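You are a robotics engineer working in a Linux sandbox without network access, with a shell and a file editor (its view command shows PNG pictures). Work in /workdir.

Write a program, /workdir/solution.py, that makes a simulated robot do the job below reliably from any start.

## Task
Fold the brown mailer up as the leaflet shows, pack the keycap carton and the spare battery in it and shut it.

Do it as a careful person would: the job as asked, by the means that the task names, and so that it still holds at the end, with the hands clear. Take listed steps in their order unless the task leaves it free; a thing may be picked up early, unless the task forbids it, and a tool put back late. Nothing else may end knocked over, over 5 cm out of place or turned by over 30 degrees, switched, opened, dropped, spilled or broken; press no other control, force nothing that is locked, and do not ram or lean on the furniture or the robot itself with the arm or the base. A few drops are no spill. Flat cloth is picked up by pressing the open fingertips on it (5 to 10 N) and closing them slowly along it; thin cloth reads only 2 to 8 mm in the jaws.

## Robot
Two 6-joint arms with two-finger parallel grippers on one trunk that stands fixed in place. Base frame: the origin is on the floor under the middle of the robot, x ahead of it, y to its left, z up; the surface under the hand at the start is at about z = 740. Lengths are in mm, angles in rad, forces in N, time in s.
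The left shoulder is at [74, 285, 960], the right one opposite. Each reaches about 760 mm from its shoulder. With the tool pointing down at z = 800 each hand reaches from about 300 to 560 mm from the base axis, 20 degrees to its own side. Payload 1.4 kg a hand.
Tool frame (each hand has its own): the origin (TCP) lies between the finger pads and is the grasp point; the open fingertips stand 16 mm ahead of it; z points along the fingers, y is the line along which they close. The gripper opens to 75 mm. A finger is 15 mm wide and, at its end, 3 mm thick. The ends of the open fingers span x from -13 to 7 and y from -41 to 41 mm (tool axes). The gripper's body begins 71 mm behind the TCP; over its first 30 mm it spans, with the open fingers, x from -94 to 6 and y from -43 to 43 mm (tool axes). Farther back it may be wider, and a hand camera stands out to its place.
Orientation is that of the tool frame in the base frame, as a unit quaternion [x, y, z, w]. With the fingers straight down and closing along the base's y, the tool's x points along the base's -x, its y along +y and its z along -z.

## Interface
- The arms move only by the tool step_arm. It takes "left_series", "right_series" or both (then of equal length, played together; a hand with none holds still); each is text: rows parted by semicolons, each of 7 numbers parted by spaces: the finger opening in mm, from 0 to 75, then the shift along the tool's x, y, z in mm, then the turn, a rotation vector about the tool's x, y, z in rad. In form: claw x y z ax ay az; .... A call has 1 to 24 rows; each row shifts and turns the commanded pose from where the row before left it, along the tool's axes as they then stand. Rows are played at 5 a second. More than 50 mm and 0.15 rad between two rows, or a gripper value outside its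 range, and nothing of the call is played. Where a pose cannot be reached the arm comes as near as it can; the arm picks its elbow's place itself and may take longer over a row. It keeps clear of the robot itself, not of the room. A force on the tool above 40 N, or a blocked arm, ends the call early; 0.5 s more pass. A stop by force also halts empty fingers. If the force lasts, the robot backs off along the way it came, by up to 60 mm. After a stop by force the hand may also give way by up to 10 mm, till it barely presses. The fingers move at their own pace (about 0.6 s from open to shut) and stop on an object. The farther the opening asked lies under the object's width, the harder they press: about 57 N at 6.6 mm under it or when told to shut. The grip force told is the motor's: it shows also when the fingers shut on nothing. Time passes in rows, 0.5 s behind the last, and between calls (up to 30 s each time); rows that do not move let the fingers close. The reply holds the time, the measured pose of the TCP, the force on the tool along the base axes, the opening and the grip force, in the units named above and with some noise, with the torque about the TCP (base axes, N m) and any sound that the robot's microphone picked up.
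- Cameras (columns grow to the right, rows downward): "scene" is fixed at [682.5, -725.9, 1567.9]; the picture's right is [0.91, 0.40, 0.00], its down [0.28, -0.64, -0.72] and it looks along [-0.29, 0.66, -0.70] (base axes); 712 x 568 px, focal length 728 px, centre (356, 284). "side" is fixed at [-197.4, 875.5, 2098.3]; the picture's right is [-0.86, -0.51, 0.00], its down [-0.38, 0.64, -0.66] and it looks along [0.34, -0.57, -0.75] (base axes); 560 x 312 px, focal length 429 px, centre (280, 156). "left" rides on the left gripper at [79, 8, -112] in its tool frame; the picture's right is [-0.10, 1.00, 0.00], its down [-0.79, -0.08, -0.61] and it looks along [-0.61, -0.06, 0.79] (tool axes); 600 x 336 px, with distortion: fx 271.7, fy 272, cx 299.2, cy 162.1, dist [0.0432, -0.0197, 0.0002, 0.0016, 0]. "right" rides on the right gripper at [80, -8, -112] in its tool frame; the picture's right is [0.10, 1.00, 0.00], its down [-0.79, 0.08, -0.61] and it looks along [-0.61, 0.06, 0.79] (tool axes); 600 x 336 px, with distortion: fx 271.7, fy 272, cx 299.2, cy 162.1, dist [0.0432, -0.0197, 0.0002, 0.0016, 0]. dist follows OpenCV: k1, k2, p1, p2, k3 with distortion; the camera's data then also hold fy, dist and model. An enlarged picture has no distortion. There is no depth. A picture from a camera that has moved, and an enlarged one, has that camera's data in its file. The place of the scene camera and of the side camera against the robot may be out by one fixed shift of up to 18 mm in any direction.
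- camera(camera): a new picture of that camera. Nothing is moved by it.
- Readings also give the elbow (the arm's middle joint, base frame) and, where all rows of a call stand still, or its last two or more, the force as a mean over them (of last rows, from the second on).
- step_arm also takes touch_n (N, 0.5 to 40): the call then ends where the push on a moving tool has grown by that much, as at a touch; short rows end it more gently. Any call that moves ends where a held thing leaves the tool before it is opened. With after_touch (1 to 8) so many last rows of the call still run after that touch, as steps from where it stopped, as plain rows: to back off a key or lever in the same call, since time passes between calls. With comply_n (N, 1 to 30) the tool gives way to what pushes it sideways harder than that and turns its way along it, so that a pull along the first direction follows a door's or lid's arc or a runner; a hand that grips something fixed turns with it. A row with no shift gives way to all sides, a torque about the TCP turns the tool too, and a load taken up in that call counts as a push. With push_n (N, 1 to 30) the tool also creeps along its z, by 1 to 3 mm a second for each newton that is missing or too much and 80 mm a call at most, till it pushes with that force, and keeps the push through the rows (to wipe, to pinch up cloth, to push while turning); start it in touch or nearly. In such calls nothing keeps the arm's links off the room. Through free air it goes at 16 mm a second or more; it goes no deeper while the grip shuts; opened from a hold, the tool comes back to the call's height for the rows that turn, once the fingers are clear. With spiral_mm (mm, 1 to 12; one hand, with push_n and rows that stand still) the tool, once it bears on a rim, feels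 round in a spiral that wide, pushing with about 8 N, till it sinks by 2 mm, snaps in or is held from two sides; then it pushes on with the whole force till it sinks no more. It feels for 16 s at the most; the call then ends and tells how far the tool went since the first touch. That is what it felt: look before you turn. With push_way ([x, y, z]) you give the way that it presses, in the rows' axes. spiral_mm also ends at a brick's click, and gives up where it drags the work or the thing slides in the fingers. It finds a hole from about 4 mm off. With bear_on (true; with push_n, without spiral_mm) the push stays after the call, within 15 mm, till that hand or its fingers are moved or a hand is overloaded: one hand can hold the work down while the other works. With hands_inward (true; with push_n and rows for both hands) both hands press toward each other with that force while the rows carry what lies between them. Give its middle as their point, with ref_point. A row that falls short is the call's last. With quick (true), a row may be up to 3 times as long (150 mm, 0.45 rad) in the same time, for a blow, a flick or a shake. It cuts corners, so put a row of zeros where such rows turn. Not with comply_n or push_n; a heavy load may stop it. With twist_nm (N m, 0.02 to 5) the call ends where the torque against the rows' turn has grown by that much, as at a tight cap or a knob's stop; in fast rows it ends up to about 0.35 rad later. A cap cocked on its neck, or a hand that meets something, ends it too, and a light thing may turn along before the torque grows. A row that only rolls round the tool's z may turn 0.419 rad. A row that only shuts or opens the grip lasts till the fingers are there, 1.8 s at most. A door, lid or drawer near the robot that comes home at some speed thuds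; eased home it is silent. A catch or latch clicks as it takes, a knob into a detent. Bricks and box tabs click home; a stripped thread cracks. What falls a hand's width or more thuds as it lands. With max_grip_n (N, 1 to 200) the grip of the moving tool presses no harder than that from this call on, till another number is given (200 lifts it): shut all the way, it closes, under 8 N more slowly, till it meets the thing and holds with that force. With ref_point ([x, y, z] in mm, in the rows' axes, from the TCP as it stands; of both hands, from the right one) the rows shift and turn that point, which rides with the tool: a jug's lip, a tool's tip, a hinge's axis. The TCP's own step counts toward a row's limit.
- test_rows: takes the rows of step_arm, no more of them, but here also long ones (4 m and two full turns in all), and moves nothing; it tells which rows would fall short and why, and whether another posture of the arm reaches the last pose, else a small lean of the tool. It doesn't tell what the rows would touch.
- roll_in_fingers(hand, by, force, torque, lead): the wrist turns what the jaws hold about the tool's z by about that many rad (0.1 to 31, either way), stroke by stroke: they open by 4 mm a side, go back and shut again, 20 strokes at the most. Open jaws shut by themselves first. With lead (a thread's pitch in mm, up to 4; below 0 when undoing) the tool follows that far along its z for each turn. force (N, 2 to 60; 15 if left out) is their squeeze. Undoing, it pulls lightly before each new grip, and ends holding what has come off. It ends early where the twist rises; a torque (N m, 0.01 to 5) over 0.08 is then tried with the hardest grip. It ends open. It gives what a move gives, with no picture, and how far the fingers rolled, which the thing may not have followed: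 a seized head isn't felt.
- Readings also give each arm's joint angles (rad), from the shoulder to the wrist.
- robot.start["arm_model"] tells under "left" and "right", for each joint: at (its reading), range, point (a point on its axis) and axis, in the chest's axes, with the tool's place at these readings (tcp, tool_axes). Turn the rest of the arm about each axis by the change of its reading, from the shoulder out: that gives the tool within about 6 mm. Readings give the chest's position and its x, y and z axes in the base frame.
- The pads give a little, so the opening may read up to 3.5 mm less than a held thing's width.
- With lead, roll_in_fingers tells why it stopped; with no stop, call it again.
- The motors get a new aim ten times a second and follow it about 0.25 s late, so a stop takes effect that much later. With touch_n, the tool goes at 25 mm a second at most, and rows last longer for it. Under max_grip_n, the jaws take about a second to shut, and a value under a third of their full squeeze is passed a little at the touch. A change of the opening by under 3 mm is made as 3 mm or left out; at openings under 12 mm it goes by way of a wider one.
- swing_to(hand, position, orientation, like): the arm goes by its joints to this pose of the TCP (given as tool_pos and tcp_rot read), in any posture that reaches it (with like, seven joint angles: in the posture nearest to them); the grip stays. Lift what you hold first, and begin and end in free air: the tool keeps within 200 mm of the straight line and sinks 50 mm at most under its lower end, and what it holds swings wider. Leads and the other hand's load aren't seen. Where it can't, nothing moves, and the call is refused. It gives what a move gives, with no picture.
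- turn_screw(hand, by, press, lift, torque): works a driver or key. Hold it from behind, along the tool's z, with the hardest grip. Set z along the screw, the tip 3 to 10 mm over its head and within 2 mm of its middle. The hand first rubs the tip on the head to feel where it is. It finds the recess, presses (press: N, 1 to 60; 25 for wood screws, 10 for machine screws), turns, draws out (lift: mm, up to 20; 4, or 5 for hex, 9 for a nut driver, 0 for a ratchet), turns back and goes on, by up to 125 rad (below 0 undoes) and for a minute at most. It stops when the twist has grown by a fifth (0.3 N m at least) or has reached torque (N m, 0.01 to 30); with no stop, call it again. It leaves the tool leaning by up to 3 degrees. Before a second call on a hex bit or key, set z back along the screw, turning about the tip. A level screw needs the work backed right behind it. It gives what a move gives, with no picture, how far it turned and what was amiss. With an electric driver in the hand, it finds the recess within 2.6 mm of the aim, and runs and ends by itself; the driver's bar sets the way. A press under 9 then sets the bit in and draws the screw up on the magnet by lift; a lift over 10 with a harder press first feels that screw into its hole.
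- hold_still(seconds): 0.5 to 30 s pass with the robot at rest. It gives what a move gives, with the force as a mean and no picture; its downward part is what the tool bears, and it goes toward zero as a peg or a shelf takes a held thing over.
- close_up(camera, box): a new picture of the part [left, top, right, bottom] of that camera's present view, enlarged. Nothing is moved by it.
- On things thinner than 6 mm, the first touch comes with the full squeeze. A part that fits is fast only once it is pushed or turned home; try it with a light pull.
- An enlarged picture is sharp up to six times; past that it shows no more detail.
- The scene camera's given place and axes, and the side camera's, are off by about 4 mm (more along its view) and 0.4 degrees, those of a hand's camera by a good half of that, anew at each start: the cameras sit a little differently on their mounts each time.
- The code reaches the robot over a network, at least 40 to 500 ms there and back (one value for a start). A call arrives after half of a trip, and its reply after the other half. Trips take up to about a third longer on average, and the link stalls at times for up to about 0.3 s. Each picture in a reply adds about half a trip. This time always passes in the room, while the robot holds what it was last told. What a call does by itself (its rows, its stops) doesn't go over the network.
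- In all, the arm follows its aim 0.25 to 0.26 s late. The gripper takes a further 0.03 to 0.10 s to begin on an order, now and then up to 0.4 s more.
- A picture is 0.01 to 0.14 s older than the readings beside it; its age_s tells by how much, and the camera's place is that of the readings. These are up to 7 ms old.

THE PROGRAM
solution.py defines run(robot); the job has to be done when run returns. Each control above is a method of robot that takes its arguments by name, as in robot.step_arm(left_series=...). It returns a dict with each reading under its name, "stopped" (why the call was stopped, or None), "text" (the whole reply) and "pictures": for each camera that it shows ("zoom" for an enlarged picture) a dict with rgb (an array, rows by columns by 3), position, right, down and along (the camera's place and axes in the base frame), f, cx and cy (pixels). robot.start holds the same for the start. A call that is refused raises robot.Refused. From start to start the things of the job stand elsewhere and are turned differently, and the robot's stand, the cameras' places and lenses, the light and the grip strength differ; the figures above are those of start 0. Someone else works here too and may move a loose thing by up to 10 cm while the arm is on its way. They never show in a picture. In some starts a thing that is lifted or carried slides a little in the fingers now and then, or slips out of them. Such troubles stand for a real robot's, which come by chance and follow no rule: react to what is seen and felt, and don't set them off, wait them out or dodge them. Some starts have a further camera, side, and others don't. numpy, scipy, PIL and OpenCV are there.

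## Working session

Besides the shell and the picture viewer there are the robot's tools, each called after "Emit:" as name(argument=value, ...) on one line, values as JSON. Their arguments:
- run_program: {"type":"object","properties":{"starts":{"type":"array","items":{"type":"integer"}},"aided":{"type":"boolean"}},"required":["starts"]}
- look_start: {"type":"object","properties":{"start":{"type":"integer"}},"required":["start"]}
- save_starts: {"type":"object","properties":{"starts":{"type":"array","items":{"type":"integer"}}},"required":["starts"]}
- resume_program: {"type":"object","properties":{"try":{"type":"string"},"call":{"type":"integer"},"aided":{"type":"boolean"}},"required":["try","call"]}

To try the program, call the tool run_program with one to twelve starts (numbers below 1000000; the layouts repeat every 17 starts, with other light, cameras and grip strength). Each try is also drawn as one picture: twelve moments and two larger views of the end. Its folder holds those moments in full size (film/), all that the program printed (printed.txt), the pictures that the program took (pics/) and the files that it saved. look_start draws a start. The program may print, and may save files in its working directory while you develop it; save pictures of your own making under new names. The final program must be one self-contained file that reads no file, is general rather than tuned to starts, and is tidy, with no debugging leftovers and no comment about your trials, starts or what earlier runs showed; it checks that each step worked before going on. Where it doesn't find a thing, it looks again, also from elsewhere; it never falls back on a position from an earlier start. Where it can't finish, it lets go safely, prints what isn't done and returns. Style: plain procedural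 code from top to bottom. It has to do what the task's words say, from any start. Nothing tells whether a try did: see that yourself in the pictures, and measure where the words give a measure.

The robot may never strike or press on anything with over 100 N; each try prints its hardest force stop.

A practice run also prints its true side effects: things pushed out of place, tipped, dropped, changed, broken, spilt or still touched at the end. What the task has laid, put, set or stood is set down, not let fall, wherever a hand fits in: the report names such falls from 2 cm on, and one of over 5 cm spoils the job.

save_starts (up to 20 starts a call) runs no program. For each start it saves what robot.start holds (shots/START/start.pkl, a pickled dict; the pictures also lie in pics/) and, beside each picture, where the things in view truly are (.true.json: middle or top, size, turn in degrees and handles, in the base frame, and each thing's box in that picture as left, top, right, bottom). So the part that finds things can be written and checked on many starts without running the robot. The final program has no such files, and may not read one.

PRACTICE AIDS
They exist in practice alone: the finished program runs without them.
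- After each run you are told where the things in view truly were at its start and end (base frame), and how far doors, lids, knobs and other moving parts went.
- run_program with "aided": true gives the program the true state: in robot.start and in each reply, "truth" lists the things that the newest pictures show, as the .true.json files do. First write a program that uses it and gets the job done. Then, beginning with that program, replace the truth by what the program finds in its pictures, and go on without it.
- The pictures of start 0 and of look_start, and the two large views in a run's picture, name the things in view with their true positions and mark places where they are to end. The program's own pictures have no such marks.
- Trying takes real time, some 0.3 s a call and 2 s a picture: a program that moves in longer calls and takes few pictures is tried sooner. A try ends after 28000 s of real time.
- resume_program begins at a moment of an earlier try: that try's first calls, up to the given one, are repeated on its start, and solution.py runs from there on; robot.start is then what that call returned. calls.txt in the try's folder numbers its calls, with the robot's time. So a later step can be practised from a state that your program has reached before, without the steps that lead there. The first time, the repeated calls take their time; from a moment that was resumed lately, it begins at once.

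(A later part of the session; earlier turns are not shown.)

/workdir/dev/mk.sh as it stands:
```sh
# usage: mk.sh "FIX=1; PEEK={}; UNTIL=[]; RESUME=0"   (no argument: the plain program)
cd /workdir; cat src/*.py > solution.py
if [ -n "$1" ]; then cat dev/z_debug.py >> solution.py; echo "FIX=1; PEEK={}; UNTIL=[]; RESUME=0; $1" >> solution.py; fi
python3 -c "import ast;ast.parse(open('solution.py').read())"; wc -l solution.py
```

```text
truly, at the end (base frame, mm): brown mailer middle [399.0, -2.0, 741.0], turned -92.0 degrees; keycap carton middle [402.0, -27.0, 751.0], turned 87.0 degrees; brown mailer inside top [403.0, -3.0, 743.0], turned -92.0 degrees; spare battery middle [402.0, 46.0, 752.0], turned 179.0 degrees; brown mailer left wall top middle [403.0, 83.0, 803.0], turned to 86.1 degrees (shut 90.0, open 0.0); brown mailer right wall top middle [395.0, -88.0, 803.0], turned to 79.8 degrees (shut 90.0, open 0.0); brown mailer left lid wing middle [404.0, 75.0, 778.0], turned to 89.0 degrees (shut 90.0, open 0.0); brown mailer right lid wing middle [397.0, -79.0, 778.0], turned to 90.0 degrees (shut 90.0, open 0.0); brown mailer left outer wall middle [403.0, 86.0, 772.0], turned to 89.6 degrees (shut 90.0, open 0.0); brown mailer left front ear middle [372.0, 84.0, 771.0], turned to 89.5 degrees (shut 90.0, open 0.0); brown mailer left inner wall middle [403.0, 79.0, 773.0], turned to 93.3 degrees (shut 90.0, open 0.0); brown mailer right outer wall middle [395.0, -91.0, 772.0], turned to 89.6 degrees (shut 90.0, open 0.0); brown mailer right inner wall middle [396.0, -84.0, 774.0], turned to 99.4 degrees (shut 90.0, open 0.0); brown mailer left back ear middle [432.0, 81.0, 770.0], turned to 89.5 degrees (shut 90.0, open 0.0); brown mailer right back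 ear middle [425.0, -89.0, 770.0], turned to 89.5 degrees (shut 90.0, open 0.0); brown mailer lid middle [400.0, -2.0, 800.0], turned to 91.5 degrees (shut 90.0, open 0.0)
truly, parts that move: brown mailer left lid wing turns from 90 (shut) to 0 (open) degrees: 0 at the start, -0.1 to 156.3 on the way, 89 at the end; brown mailer tuck flap turns from 90 (shut) to 0 (open) degrees: -0 at the start, -1.2 to 124.2 on the way, 88.1 at the end; brown mailer lid turns from 90 (shut) to 0 (open) degrees: -0 at the start, -42.7 to 91.5 on the way, 91.5 at the end; brown mailer left back ear turns from 90 (shut) to 0 (open) degrees: 0 at the start, -25 to 160.2 on the way, 89.5 at the end; brown mailer back wall turns from 90 (shut) to 0 (open) degrees: -0 at the start, -0.1 to 145.4 on the way, 91 at the end; brown mailer right lid wing turns from 90 (shut) to 0 (open) degrees: 0 at the start, -0.1 to 158 on the way, 90 at the end; brown mailer left outer wall turns from 90 (shut) to 0 (open) degrees: -0 at the start, -0.1 to 90.5 on the way, 89.6 at the end; brown mailer left wall top turns from 90 (shut) to 0 (open) degrees: 0 at the start, -0.2 to 98.8 on the way, 86.1 at the end

start 108: the program ran to its end; ended at 701 s after 373 calls; force stops 0; side effects: none; picture: runs/107_start108/film.png
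truly, at the start (base frame, mm): brown mailer middle [442.0, -81.0, 741.0], turned -104.0 degrees; keycap carton middle [518.0, -314.0, 748.0], turned -151.0 degrees; brown mailer inside top [446.0, -82.0, 743.0], turned -104.0 degrees; spare battery middle [382.0, 221.0, 749.0], turned -62.0 degrees; brown mailer left front ear middle [388.0, 45.0, 741.0], turned to -0.0 degrees (shut 90.0, open 0.0); brown mailer front wall middle [360.0, -60.0, 741.0], turned to 0.0 degrees (shut 90.0, open 0.0); brown mailer left outer wall middle [471.0, 35.0, 741.0], turned to -0.0 degrees (shut 90.0, open 0.0); brown mailer left wall top middle [479.0, 68.0, 741.0], turned to 0.0 degrees (shut 90.0, open 0.0); brown mailer left inner wall middle [487.0, 100.0, 741.0], turned to 0.0 degrees (shut 90.0, open 0.0); brown mailer right front ear middle [335.0, -166.0, 741.0], turned to -0.0 degrees (shut 90.0, open 0.0); brown mailer left back ear middle [549.0, 5.0, 741.0], turned to 0.0 degrees (shut 90.0, open 0.0); brown mailer right outer wall middle [413.0, -196.0, 741.0], turned to -0.0 degrees (shut 90.0, open 0.0); brown mailer back wall middle [524.0, -101.0, 741.0], turned to -0.0 degrees (shut 90.0, open 0.0); brown mailer right inner wall middle [397.0, -261.0, 741.0], turned to 0.0 degrees (shut 90.0, open 0.0); brown mailer right wall top middle [405.0, -229.0, 741.0], turned to 0.0 degrees (shut 90.0, open 0.0); brown mailer right back ear middle [496.0, -206.0, 741.0], turned to 0.0 degrees (shut 90.0, open 0.0)
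truly, at the end (base frame, mm): brown mailer middle [362.0, 2.0, 741.0], turned -94.0 degrees; keycap carton middle [364.0, -19.0, 751.0], turned -94.0 degrees; brown mailer inside top [366.0, 2.0, 743.0], turned -94.0 degrees; spare battery middle [368.0, 53.0, 752.0], turned -1.0 degrees; brown mailer left wall top middle [368.0, 87.0, 803.0], turned to 88.1 degrees (shut 90.0, open 0.0); brown mailer right wall top middle [357.0, -83.0, 803.0], turned to 89.0 degrees (shut 90.0, open 0.0); brown mailer left lid wing middle [368.0, 79.0, 778.0], turned to 89.0 degrees (shut 90.0, open 0.0); brown mailer right lid wing middle [358.0, -75.0, 778.0], turned to 89.4 degrees (shut 90.0, open 0.0); brown mailer left outer wall middle [368.0, 90.0, 772.0], turned to 89.5 degrees (shut 90.0, open 0.0); brown mailer right outer wall middle [356.0, -86.0, 772.0], turned to 89.5 degrees (shut 90.0, open 0.0); brown mailer left front ear middle [337.0, 89.0, 771.0], turned to 89.5 degrees (shut 90.0, open 0.0); brown mailer left inner wall middle [367.0, 83.0, 773.0], turned to 91.2 degrees (shut 90.0, open 0.0); brown mailer right inner wall middle [357.0, -79.0, 773.0], turned to 90.3 degrees (shut 90.0, open 0.0); brown mailer left back ear middle [397.0, 85.0, 770.0], turned to 89.5 degrees (shut 90.0, open 0.0); brown mailer right back ear middle [386.0, -85.0, 770.0], turned to 89.5 degrees (shut 90.0, open 0.0); brown mailer lid middle [363.0, 2.0, 800.0], turned to 91.5 degrees (shut 90.0, open 0.0)
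truly, parts that move: brown mailer left front ear turns from 90 (shut) to 0 (open) degrees: -0 at the start, -27.8 to 159.4 on the way, 89.5 at the end; brown mailer front wall turns from 90 (shut) to 0 (open) degrees: 0 at the start, 0 to 146.4 on the way, 89.4 at the end; brown mailer left outer wall turns from 90 (shut) to 0 (open) degrees: -0 at the start, -0.1 to 90.5 on the way, 89.5 at the end; brown mailer left wall top turns from 90 (shut) to 0 (open) degrees: 0 at the start, -0.2 to 99 on the way, 88.1 at the end; brown mailer left inner wall turns from 90 (shut) to 0 (open) degrees: 0 at the start, 0 to 106.3 on the way, 91.2 at the end; brown mailer right front ear turns from 90 (shut) to 0 (open) degrees: -0 at the start, -27.8 to 165.3 on the way, 89.5 at the end; brown mailer left back ear turns from 90 (shut) to 0 (open) degrees: 0 at the start, -27.9 to 161.4 on the way, 89.5 at the end; brown mailer right outer wall turns from 90 (shut) to 0 (open) degrees: -0 at the start, -0 to 90.5 on the way, 89.5 at the end

start 109: the program ran to its end; ended at 847 s after 403 calls; force stops 0; side effects: none; picture: runs/107_start109/film.png
truly, at the start (base frame, mm): brown mailer middle [460.0, 38.0, 741.0], turned -42.0 degrees; keycap carton middle [408.0, -300.0, 748.0], turned -119.0 degrees; brown mailer inside top [462.0, 41.0, 743.0], turned -42.0 degrees; spare battery middle [399.0, 402.0, 749.0], turned 17.0 degrees; brown mailer left inner wall middle [322.0, 163.0, 741.0], turned to 0.0 degrees (shut 90.0, open 0.0); brown mailer left wall top middle [347.0, 141.0, 741.0], turned to 0.0 degrees (shut 90.0, open 0.0); brown mailer left outer wall middle [372.0, 118.0, 741.0], turned to -0.0 degrees (shut 90.0, open 0.0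); brown mailer left back ear middle [435.0, 172.0, 741.0], turned to 0.0 degrees (shut 90.0, open 0.0); brown mailer front wall middle [403.0, -24.0, 741.0], turned to 0.0 degrees (shut 90.0, open 0.0); brown mailer left front ear middle [323.0, 50.0, 741.0], turned to -0.0 degrees (shut 90.0, open 0.0); brown mailer left lid wing middle [499.0, 229.0, 741.0], turned to 0.0 degrees (shut 90.0, open 0.0); brown mailer right front ear middle [484.0, -97.0, 741.0], turned to -0.0 degrees (shut 90.0, open 0.0); brown mailer back wall middle [517.0, 100.0, 741.0], turned to -0.0 degrees (shut 90.0, open 0.0); brown mailer right outer wall middle [548.0, -42.0, 741.0], turned to -0.0 degrees (shut 90.0, open 0.0); brown mailer lid middle [572.0, 162.0, 741.0], turned to -0.0 degrees (shut 90.0, open 0.0); brown mailer right wall top middle [573.0, -65.0, 741.0], turned to 0.0 degrees (shut 90.0, open 0.0)
truly, at the end (base frame, mm): brown mailer middle [374.0, -2.0, 741.0], turned -91.0 degrees; spare battery middle [378.0, 47.0, 752.0], turned 0.0 degrees; brown mailer left wall top middle [376.0, 83.0, 803.0], turned to 81.4 degrees (shut 90.0, open 0.0); brown mailer right wall top middle [372.0, -87.0, 803.0], turned to 89.8 degrees (shut 90.0, open 0.0); brown mailer left lid wing middle [377.0, 75.0, 778.0], turned to 90.1 degrees (shut 90.0, open 0.0); brown mailer right lid wing middle [373.0, -79.0, 778.0], turned to 90.2 degrees (shut 90.0, open 0.0); brown mailer left front ear middle [346.0, 84.0, 771.0], turned to 89.5 degrees (shut 90.0, open 0.0); brown mailer left outer wall middle [376.0, 86.0, 772.0], turned to 89.6 degrees (shut 90.0, open 0.0); brown mailer right outer wall middle [372.0, -91.0, 772.0], turned to 89.5 degrees (shut 90.0, open 0.0);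 brown mailer left inner wall middle [376.0, 79.0, 774.0], turned to 97.8 degrees (shut 90.0, open 0.0); brown mailer right inner wall middle [372.0, -83.0, 773.0], turned to 89.5 degrees (shut 90.0, open 0.0); brown mailer right back ear middle [401.0, -88.0, 770.0], turned to 89.5 degrees (shut 90.0, open 0.0); brown mailer left back ear middle [406.0, 82.0, 770.0], turned to 89.5 degrees (shut 90.0, open 0.0); brown mailer lid middle [374.0, -2.0, 800.0], turned to 91.5 degrees (shut 90.0, open 0.0); brown mailer front wall middle [320.0, -1.0, 772.0], turned to 89.4 degrees (shut 90.0, open 0.0); brown mailer tuck flap middle [323.0, -1.0, 771.0], turned to 88.1 degrees (shut 90.0, open 0.0)
truly, parts that move: brown mailer left inner wall turns from 90 (shut) to 0 (open) degrees: 0 at the start, 0 to 109.5 on the way, 97.8 at the end; brown mailer left wall top turns from 90 (shut) to 0 (open) degrees: 0 at the start, -0.2 to 98.9 on the way, 81.4 at the end; brown mailer left outer wall turns from 90 (shut) to 0 (open) degrees: -0 at the start, -0.1 to 90.4 on the way, 89.6 at the end; brown mailer left back ear turns from 90 (shut) to 0 (open) degrees: 0 at the start, -27.9 to 154.7 on the way, 89.5 at the end; brown mailer front wall turns from 90 (shut) to 0 (open) degrees: 0 at the start, -0.5 to 146.6 on the way, 89.4 at the end; brown mailer left front ear turns from 90 (shut) to 0 (open) degrees: -0 at the start, -27.9 to 166.6 on the way, 89.5 at the end; brown mailer left lid wing turns from 90 (shut) to 0 (open) degrees: 0 at the start, -0.1 to 156.8 on the way, 90.1 at the end; brown mailer right front ear turns from 90 (shut) to 0 (open) degrees: -0 at the start, -27.9 to 165.6 on the way, 89.5 at the end

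start 110: the program ran to its end; ended at 652 s after 356 calls; force stops 0; side effects: none; picture: runs/107_start110/film.png
truly, at the start (base frame, mm): brown mailer middle [402.0, -9.0, 741.0], turned -105.0 degrees; keycap carton middle [391.0, -317.0, 748.0], turned 59.0 degrees; brown mailer inside top [406.0, -10.0, 743.0], turned -105.0 degrees; spare battery middle [389.0, 332.0, 749.0], turned -72.0 degrees; brown mailer left front ear middle [350.0, 117.0, 741.0], turned to -0.0 degrees (shut 90.0, open 0.0); brown mailer front wall middle [321.0, 13.0, 741.0], turned to 0.0 degrees (shut 90.0, open 0.0); brown mailer left outer wall middle [433.0, 106.0, 741.0], turned to -0.0 degrees (shut 90.0, open 0.0); brown mailer right front ear middle [294.0, -93.0, 741.0], turned to -0.0 degrees (shut 90.0, open 0.0); brown mailer left wall top middle [441.0, 139.0, 741.0], turned to 0.0 degrees (shut 90.0, open 0.0); brown mailer left inner wall middle [450.0, 171.0, 741.0], turned to 0.0 degrees (shut 90.0, open 0.0); brown mailer right outer wall middle [372.0, -124.0, 741.0], turned to -0.0 degrees (shut 90.0, open 0.0); brown mailer left back ear middle [511.0, 75.0, 741.0], turned to 0.0 degrees (shut 90.0, open 0.0); brown mailer back wall middle [484.0, -30.0, 741.0], turned to -0.0 degrees (shut 90.0, open 0.0); brown mailer right wall top middle [363.0, -157.0, 741.0], turned to 0.0 degrees (shut 90.0, open 0.0); brown mailer right inner wall middle [355.0, -189.0, 741.0], turned to 0.0 degrees (shut 90.0, open 0.0); brown mailer right back ear middle [455.0, -135.0, 741.0], turned to 0.0 degrees (shut 90.0, open 0.0)
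truly, at the end (base frame, mm): brown mailer middle [368.0, 8.0, 741.0], turned -95.0 degrees; keycap carton middle [371.0, -10.0, 751.0], turned 84.0 degrees; brown mailer inside top [372.0, 8.0, 743.0], turned -95.0 degrees; spare battery middle [373.0, 62.0, 752.0], turned -4.0 degrees; brown mailer left wall top middle [376.0, 93.0, 803.0], turned to 86.2 degrees (shut 90.0, open 0.0); brown mailer right wall top middle [361.0, -77.0, 803.0], turned to 88.7 degrees (shut 90.0, open 0.0); brown mailer left lid wing middle [376.0, 85.0, 778.0], turned to 90.4 degrees (shut 90.0, open 0.0); brown mailer left front ear middle [345.0, 96.0, 771.0], turned to 89.5 degrees (shut 90.0, open 0.0); brown mailer left outer wall middle [376.0, 96.0, 772.0], turned to 89.6 degrees (shut 90.0, open 0.0); brown mailer right lid wing middle [363.0, -69.0, 778.0], turned to 90.3 degrees (shut 90.0, open 0.0); brown mailer left inner wall middle [376.0, 89.0, 773.0], turned to 93.1 degrees (shut 90.0, open 0.0); brown mailer right outer wall middle [360.0, -80.0, 772.0], turned to 89.5 degrees (shut 90.0, open 0.0); brown mailer right inner wall middle [361.0, -73.0, 773.0], turned to 90.6 degrees (shut 90.0, open 0.0); brown mailer right front ear middle [330.0, -74.0, 771.0], turned to 89.5 degrees (shut 90.0, open 0.0); brown mailer right back ear middle [390.0, -79.0, 770.0], turned to 89.5 degrees (shut 90.0, open 0.0); brown mailer left back ear middle [405.0, 90.0, 770.0], turned to 89.5 degrees (shut 90.0, open 0.0)
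truly, parts that move: brown mailer left front ear turns from 90 (shut) to 0 (open) degrees: -0 at the start, -27.9 to 165.6 on the way, 89.5 at the end; brown mailer front wall turns from 90 (shut) to 0 (open) degrees: 0 at the start, 0 to 147.1 on the way, 89.4 at the end; brown mailer left outer wall turns from 90 (shut) to 0 (open) degrees: -0 at the start, -0 to 90.4 on the way, 89.6 at the end; brown mailer right front ear turns from 90 (shut) to 0 (open) degrees: -0 at the start, -27.9 to 167.6 on the way, 89.5 at the end; brown mailer left wall top turns from 90 (shut) to 0 (open) degrees: 0 at the start, -0.2 to 99 on the way, 86.2 at the end; brown mailer left inner wall turns from 90 (shut) to 0 (open) degrees: 0 at the start, 0 to 112.1 on the way, 93.1 at the end; brown mailer right outer wall turns from 90 (shut) to 0 (open) degrees: -0 at the start, -0.1 to 90.4 on the way, 89.5 at the end; brown mailer left back ear turns from 90 (shut) to 0 (open) degrees: 0 at the start, -27.9 to 158.3 on the way, 89.5 at the end

start 111: the program ran to its end; ended at 729 s after 376 calls; force stops 2, the hardest at 40 N; side effects: none; picture: runs/107_start111/film.png
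truly, at the start (base frame, mm): brown mailer middle [355.0, -53.0, 741.0], turned -68.0 degrees; keycap carton middle [447.0, -461.0, 748.0], turned 133.0 degrees; brown mailer inside top [359.0, -52.0, 743.0], turned -68.0 degrees; spare battery middle [586.0, 277.0, 749.0], turned -61.0 degrees; brown mailer right front ear middle [318.0, -185.0, 741.0], turned to -0.0 degrees (shut 90.0, open 0.0); brown mailer right inner wall middle [424.0, -226.0, 741.0], turned to 0.0 degrees (shut 90.0, open 0.0); brown mailer right wall top middle [412.0, -195.0, 741.0], turned to 0.0 degrees (shut 90.0, open 0.0); brown mailer right outer wall middle [399.0, -164.0, 741.0], turned to -0.0 degrees (shut 90.0, open 0.0); brown mailer front wall middle [277.0, -84.0, 741.0], turned to 0.0 degrees (shut 90.0, open 0.0); brown mailer right back ear middle [473.0, -123.0, 741.0], turned to 0.0 degrees (shut 90.0, open 0.0); test card middle [80.0, 540.0, 850.0], turned 3.0 degrees; brown mailer back wall middle [434.0, -22.0, 741.0], turned to -0.0 degrees (shut 90.0, open 0.0); brown mailer right lid wing middle [548.0, -83.0, 741.0], turned to 0.0 degrees (shut 90.0, open 0.0); brown mailer left front ear middle [238.0, 17.0, 741.0], turned to -0.0 degrees (shut 90.0, open 0.0); brown mailer left outer wall middle [311.0, 57.0, 741.0], turned to -0.0 degrees (shut 90.0, open 0.0); brown mailer lid middle [511.0, 9.0, 741.0], turned to -0.0 degrees (shut 90.0, open 0.0)
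truly, at the end (base frame, mm): brown mailer middle [367.0, 10.0, 741.0], turned -96.0 degrees; keycap carton middle [372.0, -8.0, 751.0], turned -97.0 degrees; brown mailer inside top [371.0, 10.0, 743.0], turned -96.0 degrees; spare battery middle [377.0, 63.0, 752.0], turned -4.0 degrees; brown mailer right wall top middle [359.0, -74.0, 803.0], turned to 88.2 degrees (shut 90.0, open 0.0); brown mailer left wall top middle [376.0, 95.0, 802.0], turned to 90.7 degrees (shut 90.0, open 0.0); brown mailer left lid wing middle [376.0, 87.0, 778.0], turned to 90.1 degrees (shut 90.0, open 0.0); brown mailer right lid wing middle [361.0, -66.0, 778.0], turned to 90.6 degrees (shut 90.0, open 0.0); brown mailer right outer wall middle [358.0, -78.0, 772.0], turned to 89.5 degrees (shut 90.0, open 0.0); brown mailer left front ear middle [346.0, 98.0, 771.0], turned to 89.5 degrees (shut 90.0, open 0.0); brown mailer left outer wall middle [376.0, 99.0, 772.0], turned to 89.5 degrees (shut 90.0, open 0.0); brown mailer right inner wall middle [359.0, -71.0, 773.0], turned to 91.1 degrees (shut 90.0, open 0.0); brown mailer left inner wall middle [376.0, 91.0, 772.0], turned to 88.7 degrees (shut 90.0, open 0.0); brown mailer right front ear middle [328.0, -71.0, 771.0], turned to 89.5 degrees (shut 90.0, open 0.0); brown mailer right back ear middle [388.0, -77.0, 770.0], turned to 89.5 degrees (shut 90.0, open 0.0); brown mailer left back ear middle [406.0, 92.0, 770.0], turned to 89.5 degrees (shut 90.0, open 0.0)
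truly, parts that move: brown mailer right front ear turns from 90 (shut) to 0 (open) degrees: -0 at the start, -26.3 to 167.3 on the way, 89.5 at the end; brown mailer right inner wall turns from 90 (shut) to 0 (open) degrees: 0 at the start, 0 to 111.1 on the way, 91.1 at the end; brown mailer right wall top turns from 90 (shut) to 0 (open) degrees: 0 at the start, -0.2 to 96 on the way, 88.2 at the end; brown mailer right outer wall turns from 90 (shut) to 0 (open) degrees: -0 at the start, -0.1 to 90.5 on the way, 89.5 at the end; brown mailer front wall turns from 90 (shut) to 0 (open) degrees: 0 at the start, 0 to 145.9 on the way, 89.4 at the end; brown mailer right back ear turns from 90 (shut) to 0 (open) degrees: 0 at the start, -29.5 to 157.2 on the way, 89.5 at the end; brown mailer back wall turns from 90 (shut) to 0 (open) degrees: -0 at the start, -0 to 147.4 on the way, 91.1 at the end; brown mailer right lid wing turns from 90 (shut) to 0 (open) degrees: 0 at the start, 0 to 158.8 on the way, 90.6 at the end

start 112: the program ran to its end; ended at 795 s after 416 calls; force stops 0; side effects: none; picture: runs/107_start112/film.png
truly, at the start (base frame, mm): brown mailer middle [520.0, 129.0, 741.0], turned 13.0 degrees; keycap carton middle [558.0, -89.0, 748.0], turned 154.0 degrees; brown mailer inside top [519.0, 133.0, 743.0], turned 13.0 degrees; spare battery middle [176.0, 440.0, 749.0], turned 56.0 degrees; brown mailer left lid wing middle [384.0, 270.0, 741.0], turned to 0.0 degrees (shut 90.0, open 0.0); brown mailer left back ear middle [395.0, 185.0, 741.0], turned to 0.0 degrees (shut 90.0, open 0.0); brown mailer left inner wall middle [339.0, 87.0, 741.0], turned to 0.0 degrees (shut 90.0, open 0.0); brown mailer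 left wall top middle [371.0, 94.0, 741.0], turned to 0.0 degrees (shut 90.0, open 0.0); brown mailer lid middle [481.0, 292.0, 741.0], turned to -0.0 degrees (shut 90.0, open 0.0); brown mailer left outer wall middle [404.0, 102.0, 741.0], turned to -0.0 degrees (shut 90.0, open 0.0); brown mailer tuck flap middle [463.0, 369.0, 741.0], turned to -0.0 degrees (shut 90.0, open 0.0); brown mailer back wall middle [500.0, 212.0, 741.0], turned to -0.0 degrees (shut 90.0, open 0.0); brown mailer left front ear middle [433.0, 24.0, 741.0], turned to -0.0 degrees (shut 90.0, open 0.0); brown mailer right lid wing middle [578.0, 316.0, 741.0], turned to 0.0 degrees (shut 90.0, open 0.0); brown mailer right back ear middle [606.0, 235.0, 741.0], turned to 0.0 degrees (shut 90.0, open 0.0); brown mailer front wall middle [539.0, 47.0, 741.0], turned to 0.0 degrees (shut 90.0, open 0.0)
truly, at the end (base frame, mm): brown mailer middle [394.0, 77.0, 741.0], turned -93.0 degrees; keycap carton middle [390.0, 58.0, 751.0], turned -92.0 degrees; brown mailer inside top [398.0, 77.0, 743.0], turned -93.0 degrees; spare battery middle [399.0, 128.0, 752.0], turned -2.0 degrees; brown mailer right wall top middle [390.0, -8.0, 803.0], turned to 88.6 degrees (shut 90.0, open 0.0); brown mailer left wall top middle [398.0, 162.0, 803.0], turned to 89.8 degrees (shut 90.0, open 0.0); brown mailer left lid wing middle [398.0, 154.0, 778.0], turned to 90.8 degrees (shut 90.0, open 0.0); brown mailer right lid wing middle [391.0, 0.0, 778.0], turned to 91.0 degrees (shut 90.0, open 0.0); brown mailer left front ear middle [367.0, 163.0, 771.0], turned to 89.5 degrees (shut 90.0, open 0.0); brown mailer right outer wall middle [390.0, -11.0, 772.0], turned to 89.5 degrees (shut 90.0, open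 0.0); brown mailer left outer wall middle [398.0, 165.0, 772.0], turned to 89.5 degrees (shut 90.0, open 0.0); brown mailer right inner wall middle [390.0, -4.0, 773.0], turned to 90.7 degrees (shut 90.0, open 0.0); brown mailer left inner wall middle [398.0, 158.0, 773.0], turned to 89.5 degrees (shut 90.0, open 0.0); brown mailer right front ear middle [359.0, -7.0, 771.0], turned to 89.5 degrees (shut 90.0, open 0.0); brown mailer right back ear middle [419.0, -9.0, 770.0], turned to 89.5 degrees (shut 90.0, open 0.0); brown mailer left back ear middle [427.0, 161.0, 770.0], turned to 89.5 degrees (shut 90.0, open 0.0)
truly, parts that move: brown mailer left lid wing turns from 90 (shut) to 0 (open) degrees: 0 at the start, 0 to 158.6 on the way, 90.8 at the end; brown mailer left back ear turns from 90 (shut) to 0 (open) degrees: 0 at the start, -27.9 to 156.1 on the way, 89.5 at the end; brown mailer left inner wall turns from 90 (shut) to 0 (open) degrees: 0 at the start, 0 to 109.5 on the way, 89.5 at the end; brown mailer left wall top turns from 90 (shut) to 0 (open) degrees: 0 at the start, -0.2 to 98.9 on the way, 89.8 at the end; brown mailer lid turns from 90 (shut) to 0 (open) degrees: -0 at the start, -45 to 91.5 on the way, 91.5 at the end; brown mailer left outer wall turns from 90 (shut) to 0 (open) degrees: -0 at the start, -1.3 to 90.4 on the way, 89.5 at the end; brown mailer tuck flap turns from 90 (shut) to 0 (open) degrees: -0 at the start, -1.2 to 126 on the way, 88.1 at the end; brown mailer back wall turns from 90 (shut) to 0 (open) degrees: -0 at the start, -0.4 to 146.9 on the way, 91 at the end

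start 113: the program ran to its end; ended at 747 s after 364 calls; force stops 0; side effects: none; picture: runs/107_start113/film.png
truly, at the start (base frame, mm): brown mailer middle [321.0, -63.0, 741.0], turned -106.0 degrees; keycap carton middle [354.0, -374.0, 748.0], turned 54.0 degrees; brown mailer inside top [325.0, -64.0, 743.0], turned -106.0 degrees; spare battery middle [235.0, 229.0, 749.0], turned -121.0 degrees; brown mailer left front ear middle [270.0, 64.0, 741.0], turned to -0.0 degrees (shut 90.0, open 0.0); brown mailer left outer wall middle [353.0, 52.0, 741.0], turned to -0.0 degrees (shut 90.0, open 0.0); brown mailer front wall middle [240.0, -40.0, 741.0], turned to 0.0 degrees (shut 90.0, open 0.0); brown mailer left wall top middle [362.0, 84.0, 741.0], turned to 0.0 degrees (shut 90.0, open 0.0); brown mailer right wall top middle [280.0, -210.0, 741.0], turned to 0.0 degrees (shut 90.0, open 0.0); brown mailer right back ear middle [372.0, -190.0, 741.0], turned to 0.0 degrees (shut 90.0, open 0.0); brown mailer right outer wall middle [289.0, -177.0, 741.0], turned to -0.0 degrees (shut 90.0, open 0.0); brown mailer right inner wall middle [271.0, -242.0, 741.0], turned to 0.0 degrees (shut 90.0, open 0.0); brown mailer left inner wall middle [371.0, 117.0, 741.0], turned to 0.0 degrees (shut 90.0, open 0.0); brown mailer right lid wing middle [456.0, -204.0, 741.0], turned to 0.0 degrees (shut 90.0, open 0.0); brown mailer left back ear middle [431.0, 20.0, 741.0], turned to 0.0 degrees (shut 90.0, open 0.0); brown mailer right front ear middle [212.0, -145.0, 741.0], turned to -0.0 degrees (shut 90.0, open 0.0)
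truly, at the end (base frame, mm): brown mailer middle [381.0, 4.0, 741.0], turned -90.0 degrees; keycap carton middle [383.0, -18.0, 751.0], turned 90.0 degrees; brown mailer inside top [385.0, 4.0, 743.0], turned -90.0 degrees; brown mailer left wall top middle [381.0, 89.0, 803.0], turned to 81.7 degrees (shut 90.0, open 0.0); brown mailer right wall top middle [382.0, -81.0, 803.0], turned to 86.1 degrees (shut 90.0, open 0.0); brown mailer left lid wing middle [382.0, 81.0, 778.0], turned to 90.6 degrees (shut 90.0, open 0.0); brown mailer right lid wing middle [383.0, -73.0, 778.0], turned to 89.5 degrees (shut 90.0, open 0.0); brown mailer left outer wall middle [381.0, 93.0, 772.0], turned to 89.6 degrees (shut 90.0, open 0.0); brown mailer right outer wall middle [382.0, -85.0, 772.0], turned to 89.6 degrees (shut 90.0, open 0.0); brown mailer left front ear middle [350.0, 89.0, 771.0], turned to 89.5 degrees (shut 90.0, open 0.0); brown mailer left inner wall middle [381.0, 85.0, 774.0], turned to 97.6 degrees (shut 90.0, open 0.0); brown mailer right inner wall middle [381.0, -77.0, 773.0], turned to 93.2 degrees (shut 90.0, open 0.0); brown mailer right front ear middle [351.0, -81.0, 771.0], turned to 89.5 degrees (shut 90.0, open 0.0); brown mailer right back ear middle [411.0, -81.0, 770.0], turned to 89.5 degrees (shut 90.0, open 0.0); brown mailer left back ear middle [410.0, 89.0, 770.0], turned to 89.5 degrees (shut 90.0, open 0.0); brown mailer lid middle [381.0, 4.0, 800.0], turned to 91.5 degrees (shut 90.0, open 0.0)
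truly, parts that move: brown mailer left front ear turns from 90 (shut) to 0 (open) degrees: -0 at the start, -26.7 to 165.9 on the way, 89.5 at the end; brown mailer left outer wall turns from 90 (shut) to 0 (open) degrees: -0 at the start, -0 to 90.4 on the way, 89.6 at the end; brown mailer front wall turns from 90 (shut) to 0 (open) degrees: 0 at the start, 0 to 146 on the way, 89.4 at the end; brown mailer left wall top turns from 90 (shut) to 0 (open) degrees: 0 at the start, -0.1 to 98.7 on the way, 81.7 at the end; brown mailer right wall top turns from 90 (shut) to 0 (open) degrees: 0 at the start, -0.2 to 96 on the way, 86.1 at the end; brown mailer right back ear turns from 90 (shut) to 0 (open) degrees: 0 at the start, -27.9 to 160.2 on the way, 89.5 at the end; brown mailer right outer wall turns from 90 (shut) to 0 (open) degrees: -0 at the start, -0.2 to 90.5 on the way, 89.6 at the end; brown mailer right inner wall turns from 90 (shut) to 0 (open) degrees: 0 at the start, 0 to 111.5 on the way, 93.2 at the end
```

```bash
cd /workdir; python3 -W ignore dev/an.py 107 | cut -c1-420; for d in runs/107_*; do echo -n "${d: -3}: "; grep -h "look.*lift_side_flap" $d/log.txt | grep -o "[LR]top=[0-9]*\|[LR]outer=[0-9]*" | tr '\n' ' '; grep -h "look.*raise_back" $d/log.txt | grep -o "back=[^ ]*" | tr '\n' ' '; tail -3 $d/log.txt | head -1 | cut -c1-60; done; grep -h STOPAT runs/107_*/log.txt | cut -c1-230
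```

```text
start102 OK sh0.59 | look16 achieve [1.4, 0.4, 0.8] Linner=109(-61) Ltop=69(-12) | lock the side wall L #179 x2
start103 OK sh0.49 | [51] sliding the mailer: stopped in row 8 (left hand): the force on the tool passed its limit a | #154 the left forearm leant on something, up to 10 N | #155 the left forearm leant on something, up to 10 N
start104 OK sh0.56 | [51] sliding the mailer: stopped in row 15 (left hand): the force on the tool passed its limit  | look15 achieve [6.1, 1.1, 2.1] Rfe=9(-12) | ears R #161 x2
start105 OK sh0.50 lid=92 | 
start106 OK sh0.57 | [30] sliding the mailer: stopped in row 20 (left hand): the force on the tool passed its limit 
start107 OK sh0.43 | [52] sliding the mailer: stopped in row 8 (left hand): the force on the tool passed its limit a | [231] lock the side wall: stopped in row 3 (right hand): the force on the tool passed its limit  | look22 achieve [1.0, -2.0, -0.6] Rinner=64(-11) Rfe=88(+10) | look23 achieve [-0.2, -2.2, -0.8] Rinner=64(-10) | look24 achieve [1.3, -1.6, -0.1] Rinner=99(-9) Rtop=80(+10) | lock the side wall R #231 x
start108 OK sh0.40 | 
start109 OK sh0.68 | look20 achieve [1.0, -0.2, 0.3] Linner=98(-8) Ltop=81(+9) | [244] moving the battery: the battery is not in the fingers | look22 handle [0.7, -0.2, 0.3] Linner=98(-8) Ltop=81(+9) | look30 handle [0.8, -0.4, 0.4] Linner=98(-8) Ltop=81(+9) | battery pack #244 x2 | look36 handle [0.6, -0.3, 0.3] Linner=98(-8) Ltop=81(+9) | look37 achieve [1.0, -0.3, 0.5] Linner=98(-8) Ltop=81(+9) | look38 achieve [1
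start110 OK sh0.60 | 
start111 OK sh0.56 | [30] sliding the mailer: stopped in row 15 (right hand): the force on the tool passed its limit | [30] sliding the mailer: stopped in row 14 (right hand): the force on the tool passed its limit | look15 achieve [-0.6, 0.3, 0.2] Linner=109(-64) Ltop=70(-25) | lock the side wall L #187 x2
start112 OK sh0.76 | look4 slide_mailer [1.3, 0.7, -0.3] Lfe=-8(+8) | battery pack #247 x2
start113 OK sh0.56 lid=92 | look14 achieve [0.5, -1.3, -0.1] Linner=98(-8) Ltop=82(+9) | look17 handle [0.3, -1.4, -0.1] Linner=98(-8) Ltop=82(+9) | look23 handle [0.1, -1.5, -0.0] Linner=98(-8) Ltop=82(+8) | battery pack #197 x2 | look29 handle [0.3, -1.3, -0.1] Linner=98(-8) Ltop=82(+8) | look30 achieve [0.4, -1.4, -0.0] Linner=98(-8) Ltop=82(+8) | look31 achieve [0.4, -1.4, -0.0] Linner=98(-8) Ltop=82(+8) | look43
102: Rtop=10 Router=48 Ltop=12 Louter=44 back=5 The mailer is folded, packed and shut.
103: Rtop=10 Router=47 Rtop=86 Louter=46 Ltop=12 back=6 The mailer is folded, packed and shut.
104: Rtop=11 Router=46 Louter=46 Ltop=11 back=7(-2) The mailer is folded, packed and shut.
105: Rtop=11 Router=45 Louter=46 Ltop=11 back=5 The mailer is folded, packed and shut.
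106: Rtop=18 Router=40 Louter=44 Ltop=12 back=5 The mailer is folded, packed and shut.
107: Rtop=10 Router=47 Rtop=80 Ltop=11 Louter=47 back=6 The mailer is folded, packed and shut.
108: Rtop=10 Router=48 Ltop=22 Louter=41 back=5 The mailer is folded, packed and shut.
109: Rtop=10 Router=46 Ltop=10 Louter=48 back=6 The mailer is folded, packed and shut.
110: Rtop=18 Router=45 Ltop=11 Louter=48 back=6 The mailer is folded, packed and shut.
111: Rtop=11 Router=47 Ltop=10 Louter=46 back=6 The mailer is folded, packed and shut.
112: Router=50 Rtop=9 Louter=43 Ltop=14 back=6 The mailer is folded, packed and shut.
113: Rtop=10 Router=48 Rtop=86 Ltop=10 Louter=49 back=6 The mailer is folded, packed and shut.
   STOPAT ['fold_front_and_back:1779', 'slide_mailer:1003', 'slide_stroke:984'] ('l', array([-1.,  0.,  2.]), array([-198.,   61.,   10.]), 0.0) ('r', array([0., 0., 1.]), array([191.,  16.,   6.]), 0.0)
   STOPAT ['fold_front_and_back:1779', 'slide_mailer:1003', 'slide_stroke:984'] ('l', array([1., 0., 2.]), array([-208.,  -10.,    5.]), 0.0) ('r', array([2., 0., 0.]), array([180., -21.,   6.]), 0.0)
   STOPAT ['fold_front_and_back:1779', 'slide_mailer:1003', 'slide_stroke:984'] ('l', array([0., 0., 2.]), array([-197.,  -20.,    5.]), 0.0) ('r', array([2., 1., 0.]), array([177., -14.,   8.]), 0.0)
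   STOPAT ['fold_front_and_back:1779', 'slide_mailer:1003', 'slide_stroke:984'] ('l', array([ 1., -0.,  1.]), array([-202.,   33.,   10.]), 10.0) ('r', array([-0.,  1.,  2.]), array([187.,  23.,   6.]), 0.0)
   STOPAT ['fold_side_walls:1793', 'build_side:1309', 'lock_side_wall:1292'] ('l', array([-1., -0.,  3.]), array([-24.,   6.,  12.]), 0.0) ('r', array([ 0., -0.,  1.]), array([74., 37., 24.]), 21.7)
   STOPAT ['fold_front_and_back:1779', 'slide_mailer:1003', 'slide_stroke:984'] ('l', array([ 4., -2.,  0.]), array([-194.,  -22.,    6.]), 0.0) ('r', array([-1., -0.,  2.]), array([196.,  26.,   6.]), 0.0)
   STOPAT ['fold_front_and_back:1779', 'slide_mailer:1003', 'slide_stroke:984'] ('l', array([ 2., -1.,  0.]), array([-195.,  -34.,    6.]), 0.0) ('r', array([-2., -1.,  2.]), array([196.,   4.,   6.]), 0.0)
```

```bash
cd /workdir && for s in 102 111 107 109 113; do echo "--$s"; sed -n '/== achieve lock the side wall R/,/== handle battery pack/p' runs/107_start$s/log.txt | grep -v "^   lag" | sed -E 's/box \[[^]]*\] moved//; s/F [-0-9 /]*\| H.*//' | cut -c1-170; done; echo; sed -n '/== achieve fold the ears R/,/== achieve fold the ears L/p' runs/107_start104/log.txt | cut -c1-200
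```

```text
--102
== achieve lock the side wall R #149 t324
 look13 #163 t364 lift_side_flap:1241 sh0.52 0.2s  [1 0 0] err [1.  1.  0.1] Rinner=10 Rtop=10 Router=48 front=88(-2) back=84 
   #172 heard: click, click
 look14 #179 t396 achieve:1760 sh0.66 1.0s  [0 0 0] err [0.2 0.6 0.4] Rinner=91 Rtop=88(+2) Router=90 Rfe=90 Rbe=90 lid=-22 
== achieve lock the side wall L #179 t396
 look15 #189 t420 lift_side_flap:1241 sh0.45 0.3s  [0 0 0] err [0.7 0.6 0.7] Linner=11 back=88(+2) Ltop=12 Louter=44 
 look16 #206 t455 achieve:1760 sh0.68 3.1s  [ 2  0 -1] err [1.4 0.4 0.8] Linner=109(-61) Ltop=69(-12) Louter=90 Lfe=90(+7) 
   #213 heard: click, click
 look17 #220 t491 achieve:1760 sh0.71 1.0s  [0 0 0] err [0.3 0.3 0.4] Linner=90 Ltop=90 Louter=90 
== handle battery pack #220 t491
--111
== achieve lock the side wall R #157 t332
 look12 #171 t371 lift_side_flap:1241 sh0.62 0.3s  [0 0 0] err [0.7 0.  0.3] Rinner=10 Rtop=11 Router=47 front=87(-2) back=84 
   #180 heard: click, click
 look13 #187 t402 achieve:1760 sh0.68 1.0s  [ 2 -1  1] err [ 0.5  0.3 -0.1] Rinner=91 Rfe=90 Rtop=89 Router=90 lid=-20(-2) 
== achieve lock the side wall L #187 t402
 look14 #197 t425 lift_side_flap:1241 sh0.50 0.3s  [1 0 0] err [1.7 0.  0.3] Linner=10 Ltop=10 Louter=46 back=88(+2) 
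 look15 #214 t459 achieve:1760 sh0.61 3.4s  [ 0  0 -1] err [-0.6  0.3  0.2] Linner=109(-64) Ltop=70(-25) Louter=90 Lfe=90(+5) 
   #222 heard: click, click
 look16 #228 t493 achieve:1760 sh0.72 1.1s  [1 1 0] err [-0.7  0.   0. ] Linner=88(+2) Ltop=91 Louter=90 
== handle battery pack #228 t493
--107
== achieve lock the side wall R #231 t441
 look21 #245 t482 lift_side_flap:1241 sh0.58 0.2s  [0 0 0] err [ 1.  -1.4 -0.1] Rinner=9 Rtop=10 Router=47 back=83 front=88(-2) 
   #255 stopped in row 3 (right hand): the force on the tool passed its limit at 40 N (the readings are from after the stop); the commanded pose is now the measured one
   STOPAT ['fold_side_walls:1793', 'build_side:1309', 'lock_side_wall:1292'] ('l', array([-1., -0.,  3.]), array([-24.,   6.,  12.]), 0.0) ('r', array([ 0., -0.,  1.]), a
lock the side wall: stopped in row 3 (right hand): the force on the tool passed its limit at 40 N (the readings are from after the stop); the commanded pose is now the me
   anchored [-2.  1. -3.] [-3. -2. -5.] -> [-1.  2. -1.] [ 1. -0. -4.]
 look22 #269 t548 achieve:1760 sh0.36 8.7s  [ 4 -4  1] err [ 1.  -2.  -0.6] Rinner=64(-11) Rtop=50(+3) Router=51 lid=-19 Rfe=88(+10) 
 look23 #284 t588 achieve:1760 sh0.19 8.6s  [0 0 0] err [-0.2 -2.2 -0.8] Rinner=64(-10) Rtop=50(+3) Router=52 lid=-19 Rfe=89(+7) Rbe=86(+3) 
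   #292 heard: click, click
 look24 #298 t627 achieve:1760 sh0.44 1.0s  [2 1 1] err [ 1.3 -1.6 -0.1] Rinner=99(-9) Rtop=80(+10) Router=90 lid=-19(-2) Rbe=90 
== achieve lock the side wall L #298 t627
 look25 #308 t649 lift_side_flap:1241 sh0.42 0.3s  [0 0 0] err [ 1.5 -1.5  0.2] Rinner=99(-9) Rtop=80(+10) Linner=10 Ltop=11 back=88 Louter=47 
   #317 heard: click, click
 look26 #324 t680 achieve:1760 sh0.33 3.2s  [ 3  0 -2] err [ 0.5 -0.9  0. ] Rinner=99(-9) Rtop=80(+10) Lbe=90 Linner=93(-3) Ltop=86(+4) Louter=90 Lfe=90 
== handle battery pack #324 t680
--109
== achieve lock the side wall R #188 t417
 look17 #202 t459 lift_side_flap:1241 sh0.54 0.3s  [1 0 0] err [ 1.9  0.8 -0.1] back=84 front=88(-2) Rtop=10 Router=46 Rinner=10 
   #211 heard: click, click
 look18 #218 t494 achieve:1760 sh0.70 1.0s  [0 0 0] err [1.  0.5 0.3] Rfe=90 lid=-20 Rtop=90 Router=90 Rinner=89 
== achieve lock the side wall L #218 t494
 look19 #228 t520 lift_side_flap:1241 sh0.52 0.2s  [1 0 0] err [2.  0.2 0.7] Linner=9 Ltop=10 Louter=48 back=88 
   #237 heard: click, click
 look20 #244 t555 achieve:1760 sh0.74 1.1s  [ 3  0 -2] err [ 1.  -0.2  0.3] Linner=98(-8) Ltop=81(+9) Louter=90 Lfe=90 
== handle battery pack #244 t555
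--113
== achieve lock the side wall R #141 t323
 look11 #155 t364 lift_side_flap:1241 sh0.51 0.3s  [0 0 0] err [ 0.6 -1.4 -0.9] Rinner=9 Rtop=10 Router=48 back=84 front=87(-2) 
   #164 heard: click, click
 look12 #171 t399 achieve:1760 sh0.57 1.0s  [1 0 0] err [ 0.2 -1.5 -0.4] Rinner=93(-3) Rtop=86(+4) Rbe=90 Router=90 Rfe=90 lid=-20(-2) 
== achieve lock the side wall L #171 t399
 look13 #181 t424 lift_side_flap:1241 sh0.61 0.2s  [0 0 0] err [ 0.6 -1.4 -0.2] Rtop=86(+4) Linner=9 Ltop=10 back=88 Louter=49 
   #190 heard: click, click
 look14 #197 t458 achieve:1760 sh0.64 1.0s  [ 3 -1 -2] err [ 0.5 -1.3 -0.1] Rtop=86(+4) Linner=98(-8) Ltop=82(+9) Lfe=90 Louter=90 
== handle battery pack #197 t458

== achieve fold the ears R #161 t318
 look15 #177 t362 achieve:1760 sh0.27 7.4s box [392   3 -83] moved [15  2  7] err [6.1 1.1 2.1] Rbe=87 front=87(-3) Rfe=9(-12) 
 look16 #186 t383 slide_mailer:1010 sh0.60 1.4s box [373   0 -91] moved [-5  0 -1] err [0.9 0.3 0.7] 
 look17 #198 t420 achieve:1760 sh0.64 3.1s box [372  -1 -91] moved [-1  0  0] err [ 0.1 -0.   0.4] Rbe=87 Rfe=94 
== achieve fold the ears L #198 t420
```

```bash
cd /workdir && bash dev/mk.sh 'FIX=0; PEEK=dict(lock_side_wall=("work",), roll_side_wall=("work",)); UNTIL=["battery pack"]; RESUME=107'
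```

```text
1953 solution.py
```

Emit:
resume_program(try="107_start107", call=231, aided=true)

```text
start 107: the program ran to its end; ended at 571 s after 79 calls; force stops 1, the hardest at 40 N; side effects: none; picture: runs/108_start107/film.png
truly, at the start (base frame, mm): brown mailer middle [495.0, 5.0, 741.0], turned 118.0 degrees; keycap carton middle [457.0, -424.0, 748.0], turned -98.0 degrees; brown mailer inside top [491.0, 3.0, 743.0], turned 118.0 degrees; spare battery middle [529.0, 231.0, 749.0], turned -106.0 degrees; brown mailer left lid wing middle [394.0, -162.0, 741.0], turned to 0.0 degrees (shut 90.0, open 0.0); brown mailer tuck flap middle [277.0, -111.0, 741.0], turned to -0.0 degrees (shut 90.0, open 0.0); brown mailer lid middle [347.0, -74.0, 741.0], turned to -0.0 degrees (shut 90.0, open 0.0); brown mailer left back ear middle [473.0, -130.0, 741.0], turned to 0.0 degrees (shut 90.0, open 0.0); test card middle [130.0, 590.0, 850.0], turned 3.0 degrees; brown mailer back wall middle [420.0, -35.0, 741.0], turned to -0.0 degrees (shut 90.0, open 0.0); brown mailer right lid wing middle [300.0, 14.0, 741.0], turned to 0.0 degrees (shut 90.0, open 0.0); brown mailer left outer wall middle [551.0, -100.0, 741.0], turned to -0.0 degrees (shut 90.0, open 0.0); brown mailer left wall top middle [567.0, -129.0, 741.0], turned to 0.0 degrees (shut 90.0, open 0.0); brown mailer left inner wall middle [583.0, -159.0, 741.0], turned to 0.0 degrees (shut 90.0, open 0.0); brown mailer right back ear middle [370.0, 62.0, 741.0], turned to 0.0 degrees (shut 90.0, open 0.0); brown mailer left front ear middle [619.0, -51.0, 741.0], turned to -0.0 degrees (shut 90.0, open 0.0)
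truly, at the end (base frame, mm): brown mailer middle [394.0, -1.0, 741.0], turned -90.0 degrees; keycap carton middle [457.0, -424.0, 748.0], turned -98.0 degrees; brown mailer inside top [398.0, -1.0, 743.0], turned -90.0 degrees; spare battery middle [384.0, 329.0, 749.0], turned -179.0 degrees; brown mailer left wall top middle [393.0, 85.0, 803.0], turned to 87.6 degrees (shut 90.0, open 0.0); brown mailer right lid wing middle [467.0, -100.0, 852.0], turned to 1.0 degrees (shut 90.0, open 0.0); brown mailer left lid wing middle [466.0, 99.0, 852.0], turned to 0.2 degrees (shut 90.0, open 0.0); brown mailer right wall top middle [394.0, -86.0, 803.0], turned to 80.8 degrees (shut 90.0, open 0.0); brown mailer left outer wall middle [393.0, 88.0, 772.0], turned to 89.5 degrees (shut 90.0, open 0.0); brown mailer left front ear middle [363.0, 84.0, 771.0], turned to 89.5 degrees (shut 90.0, open 0.0); brown mailer left inner wall middle [393.0, 81.0, 773.0], turned to 91.7 degrees (shut 90.0, open 0.0); brown mailer right outer wall middle [394.0, -89.0, 772.0], turned to 89.6 degrees (shut 90.0, open 0.0); brown mailer right inner wall middle [394.0, -82.0, 774.0], turned to 98.5 degrees (shut 90.0, open 0.0); brown mailer right front ear middle [363.0, -86.0, 771.0], turned to 89.5 degrees (shut 90.0, open 0.0); brown mailer left back ear middle [424.0, 84.0, 771.0], turned to 89.5 degrees (shut 90.0, open 0.0); brown mailer right back ear middle [424.0, -86.0, 771.0], turned to 89.5 degrees (shut 90.0, open 0.0)
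truly, parts that move: brown mailer left lid wing turns from 90 (shut) to 0 (open) degrees: 0 at the start, -0.1 to 0.3 on the way, 0.2 at the end; brown mailer tuck flap turns from 90 (shut) to 0 (open) degrees: -0 at the start, -1.2 to 0.4 on the way, -1.2 at the end; brown mailer lid turns from 90 (shut) to 0 (open) degrees: -0 at the start, -42.7 to 14 on the way, -19.6 at the end; brown mailer left back ear turns from 90 (shut) to 0 (open) degrees: 0 at the start, -25 to 160.2 on the way, 89.5 at the end; brown mailer back wall turns from 90 (shut) to 0 (open) degrees: -0 at the start, -0.1 to 145.4 on the way, 89.2 at the end; brown mailer right lid wing turns from 90 (shut) to 0 (open) degrees: 0 at the start, -0.1 to 8.5 on the way, 1 at the end; brown mailer left outer wall turns from 90 (shut) to 0 (open) degrees: -0 at the start, -0.1 to 90.5 on the way, 89.5 at the end; brown mailer left wall top turns from 90 (shut) to 0 (open) degrees: 0 at the start, -0.2 to 98.9 on the way, 87.6 at the end
```

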